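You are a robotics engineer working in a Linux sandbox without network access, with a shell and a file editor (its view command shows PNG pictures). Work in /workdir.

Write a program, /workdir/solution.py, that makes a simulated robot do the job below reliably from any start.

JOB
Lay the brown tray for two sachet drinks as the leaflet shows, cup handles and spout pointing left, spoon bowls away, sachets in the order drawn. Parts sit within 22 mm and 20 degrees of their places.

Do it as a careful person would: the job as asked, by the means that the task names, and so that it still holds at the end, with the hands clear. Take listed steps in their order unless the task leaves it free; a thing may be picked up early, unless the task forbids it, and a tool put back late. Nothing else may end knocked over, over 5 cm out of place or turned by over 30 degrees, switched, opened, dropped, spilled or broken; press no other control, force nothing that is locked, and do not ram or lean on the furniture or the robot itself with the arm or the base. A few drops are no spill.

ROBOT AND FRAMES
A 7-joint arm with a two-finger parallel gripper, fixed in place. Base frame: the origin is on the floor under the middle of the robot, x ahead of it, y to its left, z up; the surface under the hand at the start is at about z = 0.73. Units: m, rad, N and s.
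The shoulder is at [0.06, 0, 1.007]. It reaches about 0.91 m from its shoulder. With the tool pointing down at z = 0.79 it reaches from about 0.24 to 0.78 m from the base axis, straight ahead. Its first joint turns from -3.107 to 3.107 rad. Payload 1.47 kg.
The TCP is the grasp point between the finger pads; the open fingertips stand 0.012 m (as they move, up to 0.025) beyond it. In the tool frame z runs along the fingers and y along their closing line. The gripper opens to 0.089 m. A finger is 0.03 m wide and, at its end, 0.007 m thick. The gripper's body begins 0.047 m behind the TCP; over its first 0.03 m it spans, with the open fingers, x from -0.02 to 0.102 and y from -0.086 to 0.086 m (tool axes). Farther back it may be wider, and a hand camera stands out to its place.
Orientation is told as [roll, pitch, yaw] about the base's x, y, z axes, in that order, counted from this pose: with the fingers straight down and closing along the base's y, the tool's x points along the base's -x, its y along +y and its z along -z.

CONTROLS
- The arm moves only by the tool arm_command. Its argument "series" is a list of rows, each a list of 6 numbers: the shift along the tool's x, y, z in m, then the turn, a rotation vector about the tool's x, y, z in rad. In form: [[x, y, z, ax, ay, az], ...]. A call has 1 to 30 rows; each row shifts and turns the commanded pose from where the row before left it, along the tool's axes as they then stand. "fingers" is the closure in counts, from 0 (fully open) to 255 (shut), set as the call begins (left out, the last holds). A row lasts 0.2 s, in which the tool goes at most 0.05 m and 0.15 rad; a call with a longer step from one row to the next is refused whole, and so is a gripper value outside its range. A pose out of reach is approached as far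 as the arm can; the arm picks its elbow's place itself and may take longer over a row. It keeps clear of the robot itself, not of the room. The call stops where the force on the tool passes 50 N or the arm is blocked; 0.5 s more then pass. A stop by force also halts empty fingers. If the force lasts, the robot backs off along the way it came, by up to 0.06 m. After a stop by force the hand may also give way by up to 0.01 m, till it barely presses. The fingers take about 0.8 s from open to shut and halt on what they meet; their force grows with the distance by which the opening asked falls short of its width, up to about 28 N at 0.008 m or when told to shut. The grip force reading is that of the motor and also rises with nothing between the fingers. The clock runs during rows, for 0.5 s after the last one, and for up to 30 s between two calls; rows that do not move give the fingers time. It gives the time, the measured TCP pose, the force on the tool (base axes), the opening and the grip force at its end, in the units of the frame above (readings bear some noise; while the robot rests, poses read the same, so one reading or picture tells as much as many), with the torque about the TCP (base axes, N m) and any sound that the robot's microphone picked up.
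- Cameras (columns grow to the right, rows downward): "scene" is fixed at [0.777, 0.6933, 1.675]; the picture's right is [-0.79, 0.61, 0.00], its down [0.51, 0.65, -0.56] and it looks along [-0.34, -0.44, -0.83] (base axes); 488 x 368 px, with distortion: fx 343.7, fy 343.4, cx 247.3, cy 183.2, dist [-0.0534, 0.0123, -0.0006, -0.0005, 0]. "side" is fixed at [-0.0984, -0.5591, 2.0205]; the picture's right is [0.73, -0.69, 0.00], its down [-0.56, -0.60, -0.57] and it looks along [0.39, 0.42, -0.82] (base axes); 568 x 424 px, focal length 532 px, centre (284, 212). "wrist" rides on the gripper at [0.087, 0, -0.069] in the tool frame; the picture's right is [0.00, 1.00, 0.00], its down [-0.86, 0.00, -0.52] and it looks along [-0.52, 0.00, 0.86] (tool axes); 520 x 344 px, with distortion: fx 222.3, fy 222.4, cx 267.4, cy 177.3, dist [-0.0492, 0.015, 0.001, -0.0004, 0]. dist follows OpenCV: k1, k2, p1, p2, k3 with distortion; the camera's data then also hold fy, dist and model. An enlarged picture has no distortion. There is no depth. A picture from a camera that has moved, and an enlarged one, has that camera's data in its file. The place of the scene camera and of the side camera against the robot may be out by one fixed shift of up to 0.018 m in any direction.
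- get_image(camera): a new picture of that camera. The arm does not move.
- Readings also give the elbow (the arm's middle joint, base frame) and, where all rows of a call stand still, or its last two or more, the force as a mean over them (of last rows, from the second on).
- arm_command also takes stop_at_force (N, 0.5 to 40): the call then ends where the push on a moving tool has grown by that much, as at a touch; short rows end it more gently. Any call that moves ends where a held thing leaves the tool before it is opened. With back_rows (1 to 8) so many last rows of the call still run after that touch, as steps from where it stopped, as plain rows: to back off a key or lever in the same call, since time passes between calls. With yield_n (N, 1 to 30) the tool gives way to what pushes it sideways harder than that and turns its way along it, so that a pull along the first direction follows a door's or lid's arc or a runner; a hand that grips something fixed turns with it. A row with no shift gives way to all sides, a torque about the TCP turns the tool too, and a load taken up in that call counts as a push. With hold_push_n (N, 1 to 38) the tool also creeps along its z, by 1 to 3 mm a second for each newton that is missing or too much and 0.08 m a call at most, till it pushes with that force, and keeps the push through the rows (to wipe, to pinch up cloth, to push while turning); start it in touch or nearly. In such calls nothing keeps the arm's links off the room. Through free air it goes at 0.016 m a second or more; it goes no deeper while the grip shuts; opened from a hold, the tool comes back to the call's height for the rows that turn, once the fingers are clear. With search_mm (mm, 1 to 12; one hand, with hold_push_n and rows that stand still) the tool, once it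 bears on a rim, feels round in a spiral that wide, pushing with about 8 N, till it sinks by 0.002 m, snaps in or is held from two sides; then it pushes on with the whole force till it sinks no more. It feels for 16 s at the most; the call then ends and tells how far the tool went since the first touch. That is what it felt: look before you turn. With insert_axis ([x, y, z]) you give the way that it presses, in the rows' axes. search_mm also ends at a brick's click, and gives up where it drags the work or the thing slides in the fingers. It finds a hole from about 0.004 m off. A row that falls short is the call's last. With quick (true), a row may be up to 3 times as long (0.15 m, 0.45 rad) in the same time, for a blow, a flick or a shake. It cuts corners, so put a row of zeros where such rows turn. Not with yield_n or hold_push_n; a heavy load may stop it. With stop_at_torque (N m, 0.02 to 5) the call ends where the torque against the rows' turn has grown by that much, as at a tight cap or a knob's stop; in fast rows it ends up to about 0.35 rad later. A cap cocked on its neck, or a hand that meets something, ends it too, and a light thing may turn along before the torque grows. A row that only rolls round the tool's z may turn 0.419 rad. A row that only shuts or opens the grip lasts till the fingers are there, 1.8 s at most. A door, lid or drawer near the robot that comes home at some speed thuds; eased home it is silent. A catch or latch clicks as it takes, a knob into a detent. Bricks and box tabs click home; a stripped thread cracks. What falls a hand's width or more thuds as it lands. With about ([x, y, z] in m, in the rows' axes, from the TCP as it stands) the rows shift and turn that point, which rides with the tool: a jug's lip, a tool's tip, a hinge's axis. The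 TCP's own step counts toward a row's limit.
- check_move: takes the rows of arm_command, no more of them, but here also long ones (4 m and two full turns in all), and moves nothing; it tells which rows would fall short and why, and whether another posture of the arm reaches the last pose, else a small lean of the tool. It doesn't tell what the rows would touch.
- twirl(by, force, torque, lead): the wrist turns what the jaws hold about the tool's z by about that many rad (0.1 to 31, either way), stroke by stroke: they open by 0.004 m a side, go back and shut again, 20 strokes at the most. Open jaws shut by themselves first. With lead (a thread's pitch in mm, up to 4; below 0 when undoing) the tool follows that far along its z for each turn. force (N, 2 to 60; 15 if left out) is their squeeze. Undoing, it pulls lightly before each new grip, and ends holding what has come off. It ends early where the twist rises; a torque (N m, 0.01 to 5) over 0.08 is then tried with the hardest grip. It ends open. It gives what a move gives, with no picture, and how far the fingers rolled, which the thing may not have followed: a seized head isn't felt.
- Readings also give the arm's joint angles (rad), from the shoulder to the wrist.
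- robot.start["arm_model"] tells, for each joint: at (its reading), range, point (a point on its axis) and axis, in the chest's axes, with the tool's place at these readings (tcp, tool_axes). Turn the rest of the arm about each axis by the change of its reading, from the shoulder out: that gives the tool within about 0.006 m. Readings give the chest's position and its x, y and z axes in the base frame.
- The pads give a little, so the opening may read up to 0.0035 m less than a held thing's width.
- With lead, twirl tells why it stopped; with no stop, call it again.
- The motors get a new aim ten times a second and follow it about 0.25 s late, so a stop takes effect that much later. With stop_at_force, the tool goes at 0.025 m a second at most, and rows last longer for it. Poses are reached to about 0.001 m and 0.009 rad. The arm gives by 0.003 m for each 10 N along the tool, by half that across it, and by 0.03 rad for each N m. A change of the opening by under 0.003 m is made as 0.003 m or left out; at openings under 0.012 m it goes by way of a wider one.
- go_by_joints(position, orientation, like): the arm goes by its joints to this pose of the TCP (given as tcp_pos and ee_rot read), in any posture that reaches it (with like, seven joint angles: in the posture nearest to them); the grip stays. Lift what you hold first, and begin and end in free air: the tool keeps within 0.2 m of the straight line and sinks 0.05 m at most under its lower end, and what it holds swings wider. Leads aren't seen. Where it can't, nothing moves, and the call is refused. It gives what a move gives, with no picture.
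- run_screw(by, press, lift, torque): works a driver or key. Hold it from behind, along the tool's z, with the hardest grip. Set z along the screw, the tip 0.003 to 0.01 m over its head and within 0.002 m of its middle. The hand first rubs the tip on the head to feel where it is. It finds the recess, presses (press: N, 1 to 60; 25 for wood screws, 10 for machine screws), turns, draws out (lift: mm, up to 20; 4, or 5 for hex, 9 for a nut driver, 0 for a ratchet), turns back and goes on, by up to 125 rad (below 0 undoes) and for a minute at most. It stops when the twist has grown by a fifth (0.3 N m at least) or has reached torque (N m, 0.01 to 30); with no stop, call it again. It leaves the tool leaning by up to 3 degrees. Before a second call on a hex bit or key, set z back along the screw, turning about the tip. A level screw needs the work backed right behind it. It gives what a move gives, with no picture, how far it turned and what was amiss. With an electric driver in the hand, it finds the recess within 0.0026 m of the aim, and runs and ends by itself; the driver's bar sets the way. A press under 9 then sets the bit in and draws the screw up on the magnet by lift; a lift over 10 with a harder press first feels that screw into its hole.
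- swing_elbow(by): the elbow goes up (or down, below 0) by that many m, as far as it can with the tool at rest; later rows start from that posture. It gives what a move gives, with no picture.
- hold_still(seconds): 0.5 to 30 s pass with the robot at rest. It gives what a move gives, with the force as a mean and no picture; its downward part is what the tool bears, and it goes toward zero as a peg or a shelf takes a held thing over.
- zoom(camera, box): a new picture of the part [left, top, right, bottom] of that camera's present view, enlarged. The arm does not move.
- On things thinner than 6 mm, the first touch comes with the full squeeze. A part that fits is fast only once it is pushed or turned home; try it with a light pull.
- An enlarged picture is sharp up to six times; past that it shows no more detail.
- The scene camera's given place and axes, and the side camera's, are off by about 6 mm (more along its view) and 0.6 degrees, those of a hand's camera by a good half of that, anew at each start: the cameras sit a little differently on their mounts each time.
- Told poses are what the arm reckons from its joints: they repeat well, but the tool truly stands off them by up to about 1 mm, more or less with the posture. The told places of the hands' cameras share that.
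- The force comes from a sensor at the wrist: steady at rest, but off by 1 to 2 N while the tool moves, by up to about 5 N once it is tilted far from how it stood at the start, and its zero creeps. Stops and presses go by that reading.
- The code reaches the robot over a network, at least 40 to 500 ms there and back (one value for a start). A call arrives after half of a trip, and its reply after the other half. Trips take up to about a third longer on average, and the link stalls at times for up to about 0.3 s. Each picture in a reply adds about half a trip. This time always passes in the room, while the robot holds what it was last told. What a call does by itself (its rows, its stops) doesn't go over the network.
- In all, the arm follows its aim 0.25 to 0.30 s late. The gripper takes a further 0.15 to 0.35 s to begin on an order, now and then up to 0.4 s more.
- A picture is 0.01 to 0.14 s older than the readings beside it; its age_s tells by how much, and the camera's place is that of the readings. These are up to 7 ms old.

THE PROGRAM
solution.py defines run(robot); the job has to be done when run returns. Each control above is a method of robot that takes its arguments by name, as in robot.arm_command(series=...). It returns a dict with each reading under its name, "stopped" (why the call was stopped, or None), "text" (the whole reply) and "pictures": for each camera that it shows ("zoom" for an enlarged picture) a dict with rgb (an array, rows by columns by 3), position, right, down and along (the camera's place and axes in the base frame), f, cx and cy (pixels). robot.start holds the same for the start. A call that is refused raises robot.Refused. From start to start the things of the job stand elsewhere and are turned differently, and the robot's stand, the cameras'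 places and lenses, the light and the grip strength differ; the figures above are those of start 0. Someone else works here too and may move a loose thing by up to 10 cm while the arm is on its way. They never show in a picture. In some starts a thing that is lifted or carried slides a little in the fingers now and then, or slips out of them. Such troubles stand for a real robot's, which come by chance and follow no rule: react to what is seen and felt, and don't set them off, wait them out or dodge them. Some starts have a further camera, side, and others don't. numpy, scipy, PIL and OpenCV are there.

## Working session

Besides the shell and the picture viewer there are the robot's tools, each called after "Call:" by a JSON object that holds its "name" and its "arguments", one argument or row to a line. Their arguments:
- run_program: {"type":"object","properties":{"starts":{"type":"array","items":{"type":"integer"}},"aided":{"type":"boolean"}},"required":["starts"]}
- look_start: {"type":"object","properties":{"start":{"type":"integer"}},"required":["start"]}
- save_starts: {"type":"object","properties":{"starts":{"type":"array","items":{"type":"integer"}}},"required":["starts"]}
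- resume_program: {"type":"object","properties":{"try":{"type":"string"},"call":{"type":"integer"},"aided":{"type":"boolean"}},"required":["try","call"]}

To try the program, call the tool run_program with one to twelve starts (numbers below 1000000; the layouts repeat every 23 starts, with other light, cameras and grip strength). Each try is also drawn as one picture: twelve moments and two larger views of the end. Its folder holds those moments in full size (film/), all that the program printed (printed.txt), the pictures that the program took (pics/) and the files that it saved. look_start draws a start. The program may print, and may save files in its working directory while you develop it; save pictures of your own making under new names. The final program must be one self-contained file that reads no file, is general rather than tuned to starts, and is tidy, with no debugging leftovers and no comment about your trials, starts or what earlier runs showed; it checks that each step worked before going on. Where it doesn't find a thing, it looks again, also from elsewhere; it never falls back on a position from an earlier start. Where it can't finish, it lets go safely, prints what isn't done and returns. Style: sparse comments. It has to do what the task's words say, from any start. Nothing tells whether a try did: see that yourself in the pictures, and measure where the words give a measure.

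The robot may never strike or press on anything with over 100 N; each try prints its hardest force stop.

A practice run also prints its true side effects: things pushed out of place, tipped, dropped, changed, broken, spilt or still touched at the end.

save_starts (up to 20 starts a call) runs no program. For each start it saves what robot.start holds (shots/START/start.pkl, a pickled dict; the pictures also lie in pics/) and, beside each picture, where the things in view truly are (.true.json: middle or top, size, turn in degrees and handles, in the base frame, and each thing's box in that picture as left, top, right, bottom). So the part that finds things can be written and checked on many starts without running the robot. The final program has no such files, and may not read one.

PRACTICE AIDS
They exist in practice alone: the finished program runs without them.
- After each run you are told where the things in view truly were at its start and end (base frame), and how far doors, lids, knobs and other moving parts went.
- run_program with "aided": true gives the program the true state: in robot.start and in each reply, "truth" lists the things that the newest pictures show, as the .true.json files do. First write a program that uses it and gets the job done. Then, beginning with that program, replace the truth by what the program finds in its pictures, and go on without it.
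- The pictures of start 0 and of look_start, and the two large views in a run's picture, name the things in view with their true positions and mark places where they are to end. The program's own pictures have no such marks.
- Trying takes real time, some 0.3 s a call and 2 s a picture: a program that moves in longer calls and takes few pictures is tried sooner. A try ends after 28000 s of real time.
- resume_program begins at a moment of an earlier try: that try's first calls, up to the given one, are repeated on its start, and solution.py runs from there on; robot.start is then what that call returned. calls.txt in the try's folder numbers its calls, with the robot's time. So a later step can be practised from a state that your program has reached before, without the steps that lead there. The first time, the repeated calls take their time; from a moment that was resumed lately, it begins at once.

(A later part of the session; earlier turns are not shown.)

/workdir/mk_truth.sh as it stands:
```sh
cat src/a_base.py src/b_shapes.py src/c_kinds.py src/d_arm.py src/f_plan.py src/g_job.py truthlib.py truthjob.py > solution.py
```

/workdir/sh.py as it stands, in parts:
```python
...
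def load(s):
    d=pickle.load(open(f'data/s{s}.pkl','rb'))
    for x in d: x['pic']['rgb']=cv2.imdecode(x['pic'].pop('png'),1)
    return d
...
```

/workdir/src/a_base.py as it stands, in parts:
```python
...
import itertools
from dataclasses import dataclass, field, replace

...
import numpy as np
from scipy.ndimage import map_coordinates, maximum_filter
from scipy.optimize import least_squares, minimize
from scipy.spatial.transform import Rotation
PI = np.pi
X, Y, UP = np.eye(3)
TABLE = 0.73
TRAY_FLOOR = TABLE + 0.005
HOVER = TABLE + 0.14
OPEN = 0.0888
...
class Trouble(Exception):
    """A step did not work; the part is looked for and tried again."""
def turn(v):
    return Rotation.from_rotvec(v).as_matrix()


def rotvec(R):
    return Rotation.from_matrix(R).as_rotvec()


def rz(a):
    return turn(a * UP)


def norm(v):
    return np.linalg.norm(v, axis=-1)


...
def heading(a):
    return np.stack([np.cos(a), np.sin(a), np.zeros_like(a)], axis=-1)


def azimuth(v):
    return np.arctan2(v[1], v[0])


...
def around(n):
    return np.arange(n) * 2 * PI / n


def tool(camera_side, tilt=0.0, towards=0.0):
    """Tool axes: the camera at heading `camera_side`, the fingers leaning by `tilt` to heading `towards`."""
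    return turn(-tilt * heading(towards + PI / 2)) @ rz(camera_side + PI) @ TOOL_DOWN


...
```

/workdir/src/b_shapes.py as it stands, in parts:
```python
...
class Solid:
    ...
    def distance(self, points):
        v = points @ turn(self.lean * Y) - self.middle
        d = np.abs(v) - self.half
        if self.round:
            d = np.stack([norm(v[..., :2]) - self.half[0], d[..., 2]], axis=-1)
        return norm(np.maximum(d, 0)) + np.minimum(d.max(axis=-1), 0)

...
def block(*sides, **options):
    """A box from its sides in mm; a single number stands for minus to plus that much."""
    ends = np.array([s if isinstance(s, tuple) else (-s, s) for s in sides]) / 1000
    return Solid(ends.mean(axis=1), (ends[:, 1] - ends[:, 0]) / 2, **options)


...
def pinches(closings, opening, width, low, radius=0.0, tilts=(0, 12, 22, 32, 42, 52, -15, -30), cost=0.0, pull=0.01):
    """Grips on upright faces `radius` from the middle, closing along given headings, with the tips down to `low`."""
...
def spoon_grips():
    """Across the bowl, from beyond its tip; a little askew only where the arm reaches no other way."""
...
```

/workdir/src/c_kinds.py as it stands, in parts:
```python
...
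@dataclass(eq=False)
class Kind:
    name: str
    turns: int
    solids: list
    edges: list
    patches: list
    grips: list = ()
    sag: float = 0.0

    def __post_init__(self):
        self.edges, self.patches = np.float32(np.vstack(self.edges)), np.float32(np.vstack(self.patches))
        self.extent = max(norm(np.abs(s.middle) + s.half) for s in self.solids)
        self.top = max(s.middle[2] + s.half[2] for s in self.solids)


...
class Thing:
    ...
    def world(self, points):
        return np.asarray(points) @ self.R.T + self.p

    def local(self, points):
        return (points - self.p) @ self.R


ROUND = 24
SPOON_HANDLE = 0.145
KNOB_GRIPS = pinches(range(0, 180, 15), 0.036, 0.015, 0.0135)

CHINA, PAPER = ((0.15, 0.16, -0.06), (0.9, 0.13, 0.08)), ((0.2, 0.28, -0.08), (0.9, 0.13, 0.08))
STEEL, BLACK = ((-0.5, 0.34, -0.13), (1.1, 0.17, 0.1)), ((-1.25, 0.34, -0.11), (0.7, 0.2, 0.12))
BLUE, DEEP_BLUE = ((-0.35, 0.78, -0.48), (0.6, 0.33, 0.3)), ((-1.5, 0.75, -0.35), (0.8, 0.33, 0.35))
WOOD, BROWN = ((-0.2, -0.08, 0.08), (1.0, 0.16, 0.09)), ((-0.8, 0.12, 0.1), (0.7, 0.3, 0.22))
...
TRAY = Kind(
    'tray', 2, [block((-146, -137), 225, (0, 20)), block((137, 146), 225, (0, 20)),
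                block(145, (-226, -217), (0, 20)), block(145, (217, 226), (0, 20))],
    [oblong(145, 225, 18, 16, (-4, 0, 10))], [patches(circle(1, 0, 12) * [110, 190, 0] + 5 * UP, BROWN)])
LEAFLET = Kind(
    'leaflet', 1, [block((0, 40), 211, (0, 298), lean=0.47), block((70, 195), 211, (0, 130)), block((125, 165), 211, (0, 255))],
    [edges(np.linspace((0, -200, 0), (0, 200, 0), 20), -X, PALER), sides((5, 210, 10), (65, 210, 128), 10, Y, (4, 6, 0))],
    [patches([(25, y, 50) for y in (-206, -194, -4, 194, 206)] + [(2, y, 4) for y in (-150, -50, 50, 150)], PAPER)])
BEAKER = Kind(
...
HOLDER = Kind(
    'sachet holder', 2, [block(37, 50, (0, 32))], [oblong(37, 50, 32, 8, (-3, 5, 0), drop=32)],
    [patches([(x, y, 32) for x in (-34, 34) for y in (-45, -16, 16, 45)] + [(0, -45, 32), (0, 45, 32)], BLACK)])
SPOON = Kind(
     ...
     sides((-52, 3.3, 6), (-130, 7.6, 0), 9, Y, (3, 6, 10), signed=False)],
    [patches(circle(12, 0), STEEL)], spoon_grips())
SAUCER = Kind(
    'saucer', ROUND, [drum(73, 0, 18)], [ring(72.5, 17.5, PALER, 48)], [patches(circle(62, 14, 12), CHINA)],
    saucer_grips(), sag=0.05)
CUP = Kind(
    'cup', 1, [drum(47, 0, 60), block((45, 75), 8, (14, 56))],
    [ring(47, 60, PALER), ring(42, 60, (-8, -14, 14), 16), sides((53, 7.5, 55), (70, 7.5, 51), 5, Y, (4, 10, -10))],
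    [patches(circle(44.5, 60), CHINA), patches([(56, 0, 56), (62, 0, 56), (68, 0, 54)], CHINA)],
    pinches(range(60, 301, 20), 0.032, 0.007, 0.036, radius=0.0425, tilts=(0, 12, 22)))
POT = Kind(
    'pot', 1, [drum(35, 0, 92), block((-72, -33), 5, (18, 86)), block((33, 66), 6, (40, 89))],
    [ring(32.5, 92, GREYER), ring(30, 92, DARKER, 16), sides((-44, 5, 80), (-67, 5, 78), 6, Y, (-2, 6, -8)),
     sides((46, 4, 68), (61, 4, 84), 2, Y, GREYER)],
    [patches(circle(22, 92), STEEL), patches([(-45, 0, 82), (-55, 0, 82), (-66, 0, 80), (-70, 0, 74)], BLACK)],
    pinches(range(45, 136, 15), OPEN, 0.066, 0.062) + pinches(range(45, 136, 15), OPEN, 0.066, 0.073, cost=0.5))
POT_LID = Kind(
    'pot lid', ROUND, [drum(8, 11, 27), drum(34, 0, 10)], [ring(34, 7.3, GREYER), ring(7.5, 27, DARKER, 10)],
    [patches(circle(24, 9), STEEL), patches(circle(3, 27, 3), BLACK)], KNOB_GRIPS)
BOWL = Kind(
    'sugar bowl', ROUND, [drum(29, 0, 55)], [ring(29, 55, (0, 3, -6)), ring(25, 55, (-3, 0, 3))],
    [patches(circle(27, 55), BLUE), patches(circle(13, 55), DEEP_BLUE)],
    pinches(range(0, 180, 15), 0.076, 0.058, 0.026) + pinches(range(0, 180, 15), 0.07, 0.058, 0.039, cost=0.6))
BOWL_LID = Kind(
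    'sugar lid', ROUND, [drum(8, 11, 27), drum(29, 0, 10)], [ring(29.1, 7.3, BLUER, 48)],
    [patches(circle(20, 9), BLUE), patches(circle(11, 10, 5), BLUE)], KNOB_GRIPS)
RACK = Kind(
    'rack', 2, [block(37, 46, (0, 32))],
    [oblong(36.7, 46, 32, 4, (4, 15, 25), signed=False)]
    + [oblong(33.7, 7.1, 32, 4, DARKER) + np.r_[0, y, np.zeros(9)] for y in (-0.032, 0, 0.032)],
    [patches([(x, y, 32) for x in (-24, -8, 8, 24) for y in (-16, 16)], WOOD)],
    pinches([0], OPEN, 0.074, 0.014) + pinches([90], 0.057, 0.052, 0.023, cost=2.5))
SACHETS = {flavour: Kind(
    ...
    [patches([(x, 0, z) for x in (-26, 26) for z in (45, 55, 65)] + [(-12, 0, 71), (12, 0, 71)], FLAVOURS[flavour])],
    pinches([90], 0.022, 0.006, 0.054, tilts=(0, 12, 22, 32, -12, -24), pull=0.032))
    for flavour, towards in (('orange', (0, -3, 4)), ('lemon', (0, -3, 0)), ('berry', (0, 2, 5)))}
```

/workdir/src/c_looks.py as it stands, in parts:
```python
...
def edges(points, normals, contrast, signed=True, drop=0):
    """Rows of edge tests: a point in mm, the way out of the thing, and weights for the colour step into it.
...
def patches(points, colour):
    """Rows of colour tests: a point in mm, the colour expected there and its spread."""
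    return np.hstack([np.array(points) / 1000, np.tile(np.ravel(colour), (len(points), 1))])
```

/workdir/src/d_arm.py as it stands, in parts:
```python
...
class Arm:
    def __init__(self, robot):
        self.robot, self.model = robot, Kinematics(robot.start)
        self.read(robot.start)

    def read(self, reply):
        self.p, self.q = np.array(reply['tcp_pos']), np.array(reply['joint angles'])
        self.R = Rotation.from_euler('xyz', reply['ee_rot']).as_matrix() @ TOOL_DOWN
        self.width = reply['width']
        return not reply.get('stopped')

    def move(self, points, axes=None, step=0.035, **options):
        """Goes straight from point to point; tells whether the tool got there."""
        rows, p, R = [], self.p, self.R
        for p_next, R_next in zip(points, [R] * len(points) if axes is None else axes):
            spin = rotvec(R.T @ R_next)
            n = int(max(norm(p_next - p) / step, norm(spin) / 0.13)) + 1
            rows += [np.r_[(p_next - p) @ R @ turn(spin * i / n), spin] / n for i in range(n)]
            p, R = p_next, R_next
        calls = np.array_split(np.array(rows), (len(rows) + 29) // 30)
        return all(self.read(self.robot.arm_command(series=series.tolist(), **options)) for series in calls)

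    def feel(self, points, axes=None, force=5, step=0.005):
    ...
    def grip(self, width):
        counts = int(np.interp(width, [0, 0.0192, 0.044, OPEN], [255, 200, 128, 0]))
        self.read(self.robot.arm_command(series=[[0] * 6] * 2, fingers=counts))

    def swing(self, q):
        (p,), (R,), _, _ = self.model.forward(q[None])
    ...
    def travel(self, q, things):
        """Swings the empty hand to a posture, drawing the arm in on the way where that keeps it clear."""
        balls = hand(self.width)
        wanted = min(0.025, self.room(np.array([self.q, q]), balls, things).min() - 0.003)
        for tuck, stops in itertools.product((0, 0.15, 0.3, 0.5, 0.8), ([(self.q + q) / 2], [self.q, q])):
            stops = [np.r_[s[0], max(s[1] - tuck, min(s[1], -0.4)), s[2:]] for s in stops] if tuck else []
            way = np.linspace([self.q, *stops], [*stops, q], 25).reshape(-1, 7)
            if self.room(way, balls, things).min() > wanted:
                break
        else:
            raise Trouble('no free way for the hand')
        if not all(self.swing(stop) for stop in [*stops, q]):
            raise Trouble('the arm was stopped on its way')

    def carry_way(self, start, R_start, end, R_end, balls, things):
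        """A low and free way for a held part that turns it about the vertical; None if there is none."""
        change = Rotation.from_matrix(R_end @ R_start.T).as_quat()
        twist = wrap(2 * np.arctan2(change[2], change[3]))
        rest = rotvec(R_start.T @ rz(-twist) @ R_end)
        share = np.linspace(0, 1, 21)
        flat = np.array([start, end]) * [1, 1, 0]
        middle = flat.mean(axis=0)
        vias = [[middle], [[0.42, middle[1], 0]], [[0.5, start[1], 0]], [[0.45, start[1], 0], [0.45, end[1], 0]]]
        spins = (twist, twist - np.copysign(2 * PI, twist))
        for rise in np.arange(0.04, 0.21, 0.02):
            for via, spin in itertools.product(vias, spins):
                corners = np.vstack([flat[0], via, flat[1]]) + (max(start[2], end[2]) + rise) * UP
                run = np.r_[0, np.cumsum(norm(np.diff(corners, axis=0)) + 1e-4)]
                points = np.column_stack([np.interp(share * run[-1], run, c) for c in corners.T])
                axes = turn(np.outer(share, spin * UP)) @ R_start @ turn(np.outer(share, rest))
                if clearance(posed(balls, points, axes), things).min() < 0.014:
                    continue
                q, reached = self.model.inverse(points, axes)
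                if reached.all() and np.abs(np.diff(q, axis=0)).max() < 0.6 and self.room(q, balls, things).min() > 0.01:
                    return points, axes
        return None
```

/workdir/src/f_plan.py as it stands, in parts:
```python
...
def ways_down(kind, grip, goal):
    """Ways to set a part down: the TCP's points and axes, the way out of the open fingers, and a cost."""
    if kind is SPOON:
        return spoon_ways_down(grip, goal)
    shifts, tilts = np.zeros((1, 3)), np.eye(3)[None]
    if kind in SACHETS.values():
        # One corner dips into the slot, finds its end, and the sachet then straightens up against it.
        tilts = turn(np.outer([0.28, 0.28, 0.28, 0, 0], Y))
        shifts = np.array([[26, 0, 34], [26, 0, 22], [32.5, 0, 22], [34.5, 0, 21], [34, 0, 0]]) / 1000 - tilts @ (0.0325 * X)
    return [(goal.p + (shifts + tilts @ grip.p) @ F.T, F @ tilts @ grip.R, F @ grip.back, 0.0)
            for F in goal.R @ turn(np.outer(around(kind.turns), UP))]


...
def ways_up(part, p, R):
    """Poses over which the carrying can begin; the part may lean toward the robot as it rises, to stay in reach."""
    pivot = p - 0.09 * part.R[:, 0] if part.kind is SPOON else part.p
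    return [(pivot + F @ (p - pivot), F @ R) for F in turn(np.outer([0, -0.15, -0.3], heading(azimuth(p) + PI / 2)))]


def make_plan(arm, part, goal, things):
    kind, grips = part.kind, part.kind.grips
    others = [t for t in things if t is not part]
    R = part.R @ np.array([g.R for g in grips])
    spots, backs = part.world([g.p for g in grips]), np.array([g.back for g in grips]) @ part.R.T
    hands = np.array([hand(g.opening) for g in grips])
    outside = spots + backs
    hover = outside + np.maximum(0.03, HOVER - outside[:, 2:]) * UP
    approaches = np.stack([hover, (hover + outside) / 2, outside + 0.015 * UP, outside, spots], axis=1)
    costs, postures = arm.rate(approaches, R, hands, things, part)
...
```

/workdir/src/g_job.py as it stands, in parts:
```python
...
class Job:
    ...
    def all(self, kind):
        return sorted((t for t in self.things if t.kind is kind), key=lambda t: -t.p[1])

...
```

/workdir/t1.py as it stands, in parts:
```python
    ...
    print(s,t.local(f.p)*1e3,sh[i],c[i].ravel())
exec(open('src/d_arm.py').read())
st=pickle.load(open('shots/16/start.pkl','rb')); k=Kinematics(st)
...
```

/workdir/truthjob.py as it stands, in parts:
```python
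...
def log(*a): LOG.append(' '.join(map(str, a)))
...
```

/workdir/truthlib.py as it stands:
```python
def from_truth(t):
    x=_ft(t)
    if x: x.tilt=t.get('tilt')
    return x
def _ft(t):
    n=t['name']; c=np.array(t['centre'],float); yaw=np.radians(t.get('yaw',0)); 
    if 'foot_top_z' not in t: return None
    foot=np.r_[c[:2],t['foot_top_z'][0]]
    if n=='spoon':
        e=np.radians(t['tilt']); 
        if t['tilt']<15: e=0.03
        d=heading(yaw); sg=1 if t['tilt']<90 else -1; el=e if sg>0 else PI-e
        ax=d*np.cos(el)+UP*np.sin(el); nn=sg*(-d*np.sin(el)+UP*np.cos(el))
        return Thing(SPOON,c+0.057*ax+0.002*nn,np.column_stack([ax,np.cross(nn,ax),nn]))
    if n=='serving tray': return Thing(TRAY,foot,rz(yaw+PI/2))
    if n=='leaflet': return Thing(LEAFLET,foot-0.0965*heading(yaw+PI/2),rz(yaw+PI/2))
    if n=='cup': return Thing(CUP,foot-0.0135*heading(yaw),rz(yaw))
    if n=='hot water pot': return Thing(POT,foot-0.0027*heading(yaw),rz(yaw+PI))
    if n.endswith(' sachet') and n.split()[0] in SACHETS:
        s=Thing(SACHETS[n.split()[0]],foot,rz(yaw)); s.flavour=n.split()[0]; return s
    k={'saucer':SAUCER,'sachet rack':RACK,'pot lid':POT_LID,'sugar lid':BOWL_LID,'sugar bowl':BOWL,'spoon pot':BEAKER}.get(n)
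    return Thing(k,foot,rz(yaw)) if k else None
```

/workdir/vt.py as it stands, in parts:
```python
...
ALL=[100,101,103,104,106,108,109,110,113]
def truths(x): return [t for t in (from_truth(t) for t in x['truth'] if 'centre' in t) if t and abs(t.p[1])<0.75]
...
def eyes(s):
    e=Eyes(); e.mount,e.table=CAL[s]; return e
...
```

View /workdir/pics/m1.png

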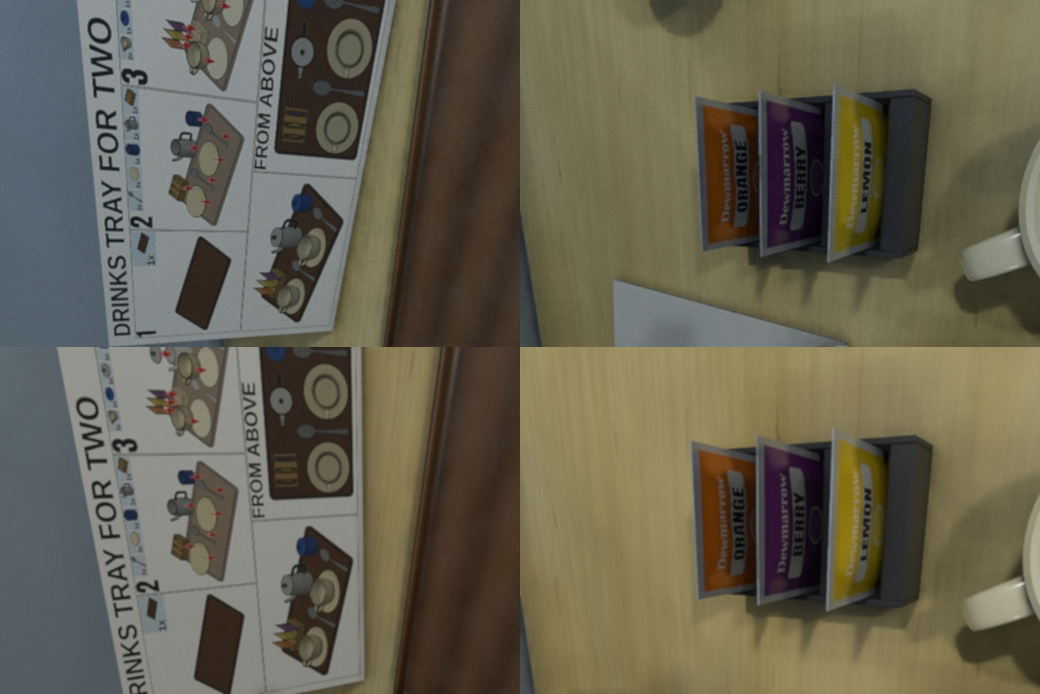

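```bash
cd /workdir; cp -r src src_v1; python3 - <<'E'
import re
def sub(f,a,b,n=1):
    s=open(f).read(); assert a in s,(f,a); open(f,'w').write(s.replace(a,b) if n==0 else s.replace(a,b,n))
f='src/a_base.py'
sub(f,"from dataclasses import dataclass, field, replace","from dataclasses import dataclass, field")
sub(f,"from scipy.ndimage import map_coordinates, maximum_filter\nfrom scipy.optimize import least_squares, minimize","from scipy.optimize import least_squares")
sub(f,'''def rz(a):
    return turn(a * UP)''','''def rz(a):
    return turn(np.multiply.outer(a, UP))''')
sub(f,'''def tool(camera_side''','''def tip(angle, towards):
    """The turn that leans a downward direction by `angle` to a heading."""
    return turn(-np.multiply.outer(angle, heading(towards + PI / 2)))


def tool(camera_side''')
sub(f,"return turn(-tilt * heading(towards + PI / 2)) @ rz","return tip(tilt, towards) @ rz")

f='src/c_kinds.py'
sub(f,'''class Kind:
    name: str
    turns: int
    solids: list
    edges: list
    patches: list
    grips: list = ()
    sag: float = 0.0
''','''class Kind:
    """`turns` counts the headings that look alike; `seats` tells how high it stands on or in other kinds."""
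    name: str
    turns: int
    solids: list
    edges: list
    patches: list
    grips: list = ()
    yaws: tuple = (0,)
    seats: dict = field(default_factory=dict)
    sag: float = 0.0
''')
sub(f,'''        self.top = max(s.middle[2] + s.half[2] for s in self.solids)
''','''        self.middle = self.edges[:, :3].mean(axis=0)
        self.grain = 0.007 if self.extent > 0.2 else 0.0035
        if self.grips:
            self.seats[TRAY] = TRAY_FLOOR - TABLE
''')
sub(f,'''        return (points - self.p) @ self.R

''','''        return (points - self.p) @ self.R

    def covers(self, points):
        """Whether points lie over or under the first solid."""
        solid = self.kind.solids[0]
        flat = (points - self.p) @ rz(self.yaw) * [1, 1, 0]
        return solid.distance(flat + solid.middle[2] * UP) < 0

''')
sub(f,"ROUND = 24\n","ROUND = 24\nHALF_TURN = around(24)[:12]\n")
sub(f,"'tray', 2, [block((-146","'tray', 2, [block(146, 226, (-9, -6)), block((-146")
sub(f,"+ 5 * UP, BROWN)])","+ 5 * UP, BROWN)],\n    yaws=np.linspace(-0.35, 0.35, 13))")
sub(f,"'leaflet', 1, [block((0, 40), 211, (0, 298), lean=0.47), block((70","'leaflet', 1, [block((0, 195), 211, (0, 4)), block((0, 40), 211, (0, 298), lean=0.47),\n                   block((70")
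sub(f,"(-150, -50, 50, 150)], PAPER)])","(-150, -50, 50, 150)], PAPER)],\n    yaws=np.linspace(-0.42, 0.42, 15))")
sub(f,"(0, 45, 32)], BLACK)])","(0, 45, 32)], BLACK)],\n    yaws=HALF_TURN)")
sub(f,"STEEL)], spoon_grips())","STEEL)], spoon_grips(), around(60))")
sub(f,"tilts=(0, 12, 22)))\nPOT","tilts=(0, 12, 22)), seats={SAUCER: 0.005})\nPOT")
sub(f,"BLACK)], KNOB_GRIPS)","BLACK)], KNOB_GRIPS, seats={POT: 0.086})")
sub(f,"BLUE)], KNOB_GRIPS)","BLUE)], KNOB_GRIPS, seats={BOWL: 0.049})")
sub(f,"0.023, cost=2.5))","0.023, cost=2.5), HALF_TURN)")
sub(f,"pull=0.032))","pull=0.032), HALF_TURN, {HOLDER: 0.004, RACK: 0.004})")
sub(f,"OPEN, 0.066, 0.062) + pinches(range(45, 136, 15), OPEN, 0.066,","OPEN, 0.069, 0.062) + pinches(range(45, 136, 15), OPEN, 0.069,")

f='src/d_arm.py'
sub(f,'''        self.read(robot.start)

''','''        self.read(robot.start)
        self.trail = [(self.p, self.R)]

''')
sub(f,'''        rows, p, R = [], self.p, self.R
        for p_next, R_next in zip(points, [R] * len(points) if axes is None else axes):
            spin = rotvec(R.T @ R_next)
            n = int(max(norm(p_next - p) / step, norm(spin) / 0.13)) + 1
            rows += [np.r_[(p_next - p) @ R @ turn(spin * i / n), spin] / n for i in range(n)]
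            p, R = p_next, R_next
        calls = np.array_split(np.array(rows), (len(rows) + 29) // 30)
        return all(self.read(self.robot.arm_command(series=series.tolist(), **options)) for series in calls)
''','''        way = list(zip(points, [self.R] * len(points) if axes is None else axes))
        rows, marks, p, R = [], [], self.p, self.R
        for leg, (p_next, R_next) in enumerate(way):
            spin = rotvec(R.T @ R_next)
            n = int(max(norm(p_next - p) / step, norm(spin) / 0.13)) + 1
            rows += [np.r_[(p_next - p) @ R @ turn(spin * i / n), spin] / n for i in range(n)]
            marks += [(p + (p_next - p) * (i + 0.5) / n, leg) for i in range(n)]
            p, R = p_next, R_next
        calls = np.array_split(np.array(rows), (len(rows) + 29) // 30)
        arrived = all(self.read(self.robot.arm_command(series=series.tolist(), **options)) for series in calls)
        self.trail += way if arrived else way[:min(marks, key=lambda mark: norm(mark[0] - self.p))[1]]
        return arrived

    def back_up(self, keep=1, **options):
        """Goes back the way it came, to the last of the first `keep` poses since it travelled."""
        self.move(*zip(*self.trail[keep - 1:][::-1]), **options)
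        del self.trail[keep:]

    def rise(self):
        self.move([self.p + max(0.05, HOVER - self.p[2]) * UP], step=0.015)
''')
sub(f,'''fingers=counts))
''','''fingers=counts))
        return self.width
''')
sub(f,'''            raise Trouble('the arm was stopped on its way')
''','''            raise Trouble('the arm was stopped on its way')
        self.trail = [(self.p, self.R)]
''')
sub(f,"axes = turn(np.outer(share, spin * UP)) @ R_start","axes = rz(share * spin) @ R_start")

f='src/f_plan.py'
sub(f,"goal.R @ turn(np.outer(around(kind.turns), UP))]","goal.R @ rz(around(kind.turns))]")
sub(f,"for F in turn(np.outer([0, -0.15, -0.3], heading(azimuth(p) + PI / 2)))]","for F in tip([0, 0.15, 0.3], azimuth(p))]")
sub(f,"def make_plan(arm, part, goal, things):\n",'def make_plan(arm, part, goal, things, failed):\n    """The cheapest way to take the part to its goal; grips like those that have `failed` cost more."""\n')
sub(f,'''axis=1)

    usable''','''axis=1)
    for grip in failed:
        costs += [2 / (1 + 3 * np.linalg.norm(g.R - grip.R)) for g in grips]

    usable''')
E
cat > src/e_eyes.py <<'E'


# Seeing

class View:
    def __init__(self, picture):
        logs = np.log(cv2.GaussianBlur(picture['rgb'].astype(np.float32), (0, 0), 0.8) + 6)
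        self.colours = logs @ np.float32([[0, 0, 1], [1, -1, -1], [0, 1, 0]])
        self.p, self.R = np.array(picture['position']), np.column_stack([picture[k] for k in ('right', 'down', 'along')])
        self.f, self.centre = picture['f'], np.array([picture['cx'], picture['cy']])


def grid(middle, reach, step):
    """Places on a level around a point."""
    x, y = np.meshgrid(*[np.arange(-r, r + step / 2, step) for r in np.broadcast_to(reach, 2)])
    return middle + np.column_stack([x.ravel(), y.ravel(), 0 * x.ravel()])


def poses(places, axes):
    """Every place with each of the axes."""
    return np.repeat(places, len(axes), axis=0), np.tile(np.float32(axes), (len(places), 1, 1))


class Eyes:
    """Fits the looks of things to pictures."""

    def __init__(self):
        self.mount = np.zeros(6)
        self.table = np.zeros(3, np.float32)

    def project(self, view, points):
        p, R = view.p + view.R @ self.mount[:3], view.R @ turn(self.mount[3:])
        v = (points - p.astype(points.dtype)) @ R.astype(points.dtype)
        return v[..., :2] * (view.f / np.maximum(v[..., 2:], 0.01)) + view.centre.astype(points.dtype)

    def sample(self, view, points):
        """The colours at rows of points; not a number outside the picture."""
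        pixels = self.project(view, np.float32(points))
        return cv2.remap(view.colours, np.float32(pixels), None, cv2.INTER_LINEAR, borderValue=(np.nan,) * 3) - self.table

    def score(self, views, kind, p, R, gap, every=1):
        """For many poses, from 0 to 1: how well the colours, and the steps `gap` to either side of the edges, fit."""
        tests, spots = kind.edges[::every], kind.patches[::every]
        p, axes = np.float32(p)[:, None], np.float32(R).transpose(0, 2, 1)
        points, normals, inner = tests[:, :3] @ axes + p, tests[:, 3:6] @ axes, spots[:, :3] @ axes + p
        fits = []
        for view in views:
            at = points
            if tests[:, 10].any():
                facing = ((np.float32(view.p) - points) * normals).sum(axis=-1) > 0
                at = points - (facing * tests[:, 10])[..., None] * axes[:, 2:]
            step = (self.sample(view, at - gap * normals) - self.sample(view, at + gap * normals)) * tests[:, 6:9]
            step = np.where(tests[:, 9] > 0, step.sum(axis=-1), norm(step))
            off = (self.sample(view, inner) - spots[:, 3:6]) / spots[:, 6:]
            fits.append(np.hstack([step / (1 + np.abs(step)), 1 / (1 + (off ** 2).sum(axis=-1) ** 2)]))
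        fit = np.nansum(fits, axis=0) / np.maximum(1, np.isfinite(fits).sum(axis=0))
        return fit[:, :len(tests)].mean(axis=1) * (0.2 + 0.8 * fit[:, len(tests):].mean(axis=1))

    def refine(self, views, thing, loose=False, gaps=(0.9, 0.5, 0.3)):
        """Climbs to the best fit nearby; the thing slides on its level unless it is `loose`."""
        kind, p, R = thing.kind, thing.p, thing.R
        free = [1, 1, loose, loose, loose, kind.turns != ROUND or loose and R[2, 2] < 0.9]
        moves = np.array(list(itertools.product(*[(0, -1, 1) if f else (0,) for f in free])), float)
        radius, gaps = norm(kind.edges[:, :3] - kind.middle).mean(), kind.grain * np.array(gaps)
        for gap, step in [*zip(gaps, gaps / 2), (gaps[-1], gaps[-1] / 5)]:
            spins = turn(moves[:, 3:] * step / radius)
            for _ in range(12):
                places = p + R @ kind.middle + step * moves[:, :3] - spins @ R @ kind.middle
                scores = self.score(views, kind, places, spins @ R, float(gap))
                best = scores.argmax()
                p, R = places[best], spins[best] @ R
                if best == 0:
                    break
        return Thing(kind, p, Rotation.from_matrix(R).as_matrix(), scores[best])

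    def search(self, views, kind, p, R, count=3, **options):
        """The best fits that grow from a great many poses, the best first."""
        if len(p) > 600:
            chunks = np.array_split(np.arange(len(p)), len(p) // 20000 + 1)
            rough = np.concatenate([self.score(views, kind, p[i], R[i], kind.grain, every=3) for i in chunks])
            keep = np.argsort(-rough)[:np.clip(len(p) // 25, 600, 6000)]
            p, R = p[keep], R[keep]
        scores, found = self.score(views, kind, p, R, kind.grain), []
        while len(found) < count and np.isfinite(scores.max()):
            best = scores.argmax()
            axes = rz(around(48 if kind in (CUP, POT) else 1)) @ R[best]
            spun = self.score(views, kind, *poses(p[[best]], axes), 0.002)
            found.append(self.refine(views, Thing(kind, p[best], axes[spun.argmax()]), **options))
            scores[(norm(p - p[best]) < 0.012) & (R[:, :, 2] @ R[best, :, 2] > 0.9)] = -np.inf
        return sorted(found, key=lambda thing: -thing.score)

    def calibrate(self, views, lid):
        """Finds how the camera truly sits on the hand: so that all views agree on where a lid is."""
        middle = lid.kind.middle
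        for _ in range(2):
            fits = [self.search([v], lid.kind, *poses(grid(lid.p, 0.02, 0.002), [lid.R]), count=1)[0] for v in views]
            seen = [(v, self.project(v, fit.world(middle))) for v, fit in zip(views, fits) if fit.score > 0.35]

            def misses(x):
                self.mount, lid.p[:2] = x[:6], x[6:]
                errors = [(self.project(v, lid.world(middle)) - pixel) / v.f / 0.001 for v, pixel in seen]
                return np.r_[np.ravel(errors), x[:3] / 0.006, x[3:6] / 0.008]

            misses(least_squares(misses, np.r_[self.mount, lid.p[:2]], loss='soft_l1', x_scale=0.001).x)
        return len(seen) >= 5
E
cat > t_cal.py <<'E'
exec(open('vt.py').read())
for s in ALL:
    d=load(s); e=eyes(s); m0=e.mount.copy(); e.mount=np.zeros(6)
    vs=[View(x['pic']) for x in d if x['tag']=='calib']; t=[t for x in d for t in truths(x) if t.kind is BOWL_LID][0]
    lid=Thing(BOWL_LID,t.p+[0.004,-0.003,0],np.eye(3)); t0=time.time(); ok=e.calibrate(vs,lid)
    out=[]
    for m in (m0,e.mount.copy()):
        e.mount=m; er=[]
        for x in d:
            if x['tag']!='locate': continue
            for u in truths(x):
                if u.kind in (SAUCER,CUP,POT_LID,BOWL_LID) and norm(e.project(View(x['pic']),u.p)-[260,173])<60:
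                    f=e.refine([View(x['pic'])],u)
                    if f.score>0.4: er.append((f.p-u.p)[:2]*1e3)
        out.append('rms %.2f max %.2f'%(np.sqrt(np.mean(np.square(er))),np.abs(er).max()))
    print(s,ok,len(vs),m0*1e3,e.mount*1e3,(lid.p-t.p)[:2]*1e3,out,'%.1fs'%(time.time()-t0))
E
OMP_NUM_THREADS=1 python3 t_cal.py
```

```text
100 True 6 [-0.53  0.16  0.94 -3.34 -5.47 18.49] [-0.85  0.61  0.47 -1.64  2.07  0.69] [-0.26 -0.22] ['rms 0.87 max 1.86', 'rms 0.82 max 2.09'] 1.4s
101 True 6 [-0.31  4.81  0.96  0.26 -0.05 -5.25] [-0.56  4.3   0.85 -1.18 -0.5  -0.85] [-0.28 -0.27] ['rms 0.61 max 1.26', 'rms 0.59 max 1.37'] 0.9s
103 True 6 [ 2.37 -0.78 -1.26  1.21  0.14 -0.04] [ 2.   -1.31  0.13  0.97  1.06  0.56] [ 1.3  -0.06] ['rms 0.76 max 2.17', 'rms 0.74 max 1.96'] 1.1s
104 True 6 [ 0.81  0.41  7.24  5.36 -1.24 -0.05] [ 0.97  2.96  0.1   4.83 -1.32 -0.16] [-0.46 -0.75] ['rms 0.66 max 1.25', 'rms 1.21 max 1.92'] 1.3s
106 True 6 [-0.4  -2.56  4.34 -3.6  -1.83 -0.13] [-0.72 -1.06  0.4  -3.12 -0.78  0.14] [ 0.84 -0.04] ['rms 0.57 max 1.61', 'rms 1.54 max 3.88'] 1.4s
108 True 6 [ 0.89 -3.    1.28  2.27  2.79  0.44] [ 0.71 -2.18 -2.07  1.06  3.21  1.08] [-0.23  0.13] ['rms 0.49 max 1.05', 'rms 1.12 max 2.94'] 1.4s
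109 True 6 [ 1.3   1.91 -1.35 -1.85 -1.87 -0.06] [ 1.3   0.88  0.76 -2.52 -1.35 -0.54] [ 0.98 -0.43] ['rms 0.75 max 1.79', 'rms 0.73 max 1.61'] 0.9s
110 True 6 [-0.03 -3.66 -3.63 -9.72 -0.54  0.1 ] [-0.16 -4.34 -1.08 -9.19  0.18  0.19] [ 1.08 -0.39] ['rms 0.86 max 2.10', 'rms 0.87 max 1.89'] 1.3s
113 True 6 [ 1.35  0.84 -0.08 -3.75  9.91 -0.1 ] [ 0.62  0.33 -0.08 -5.25 11.12  2.33] [0.78 0.21] ['rms 0.68 max 1.57', 'rms 0.68 max 1.57'] 1.1s
```

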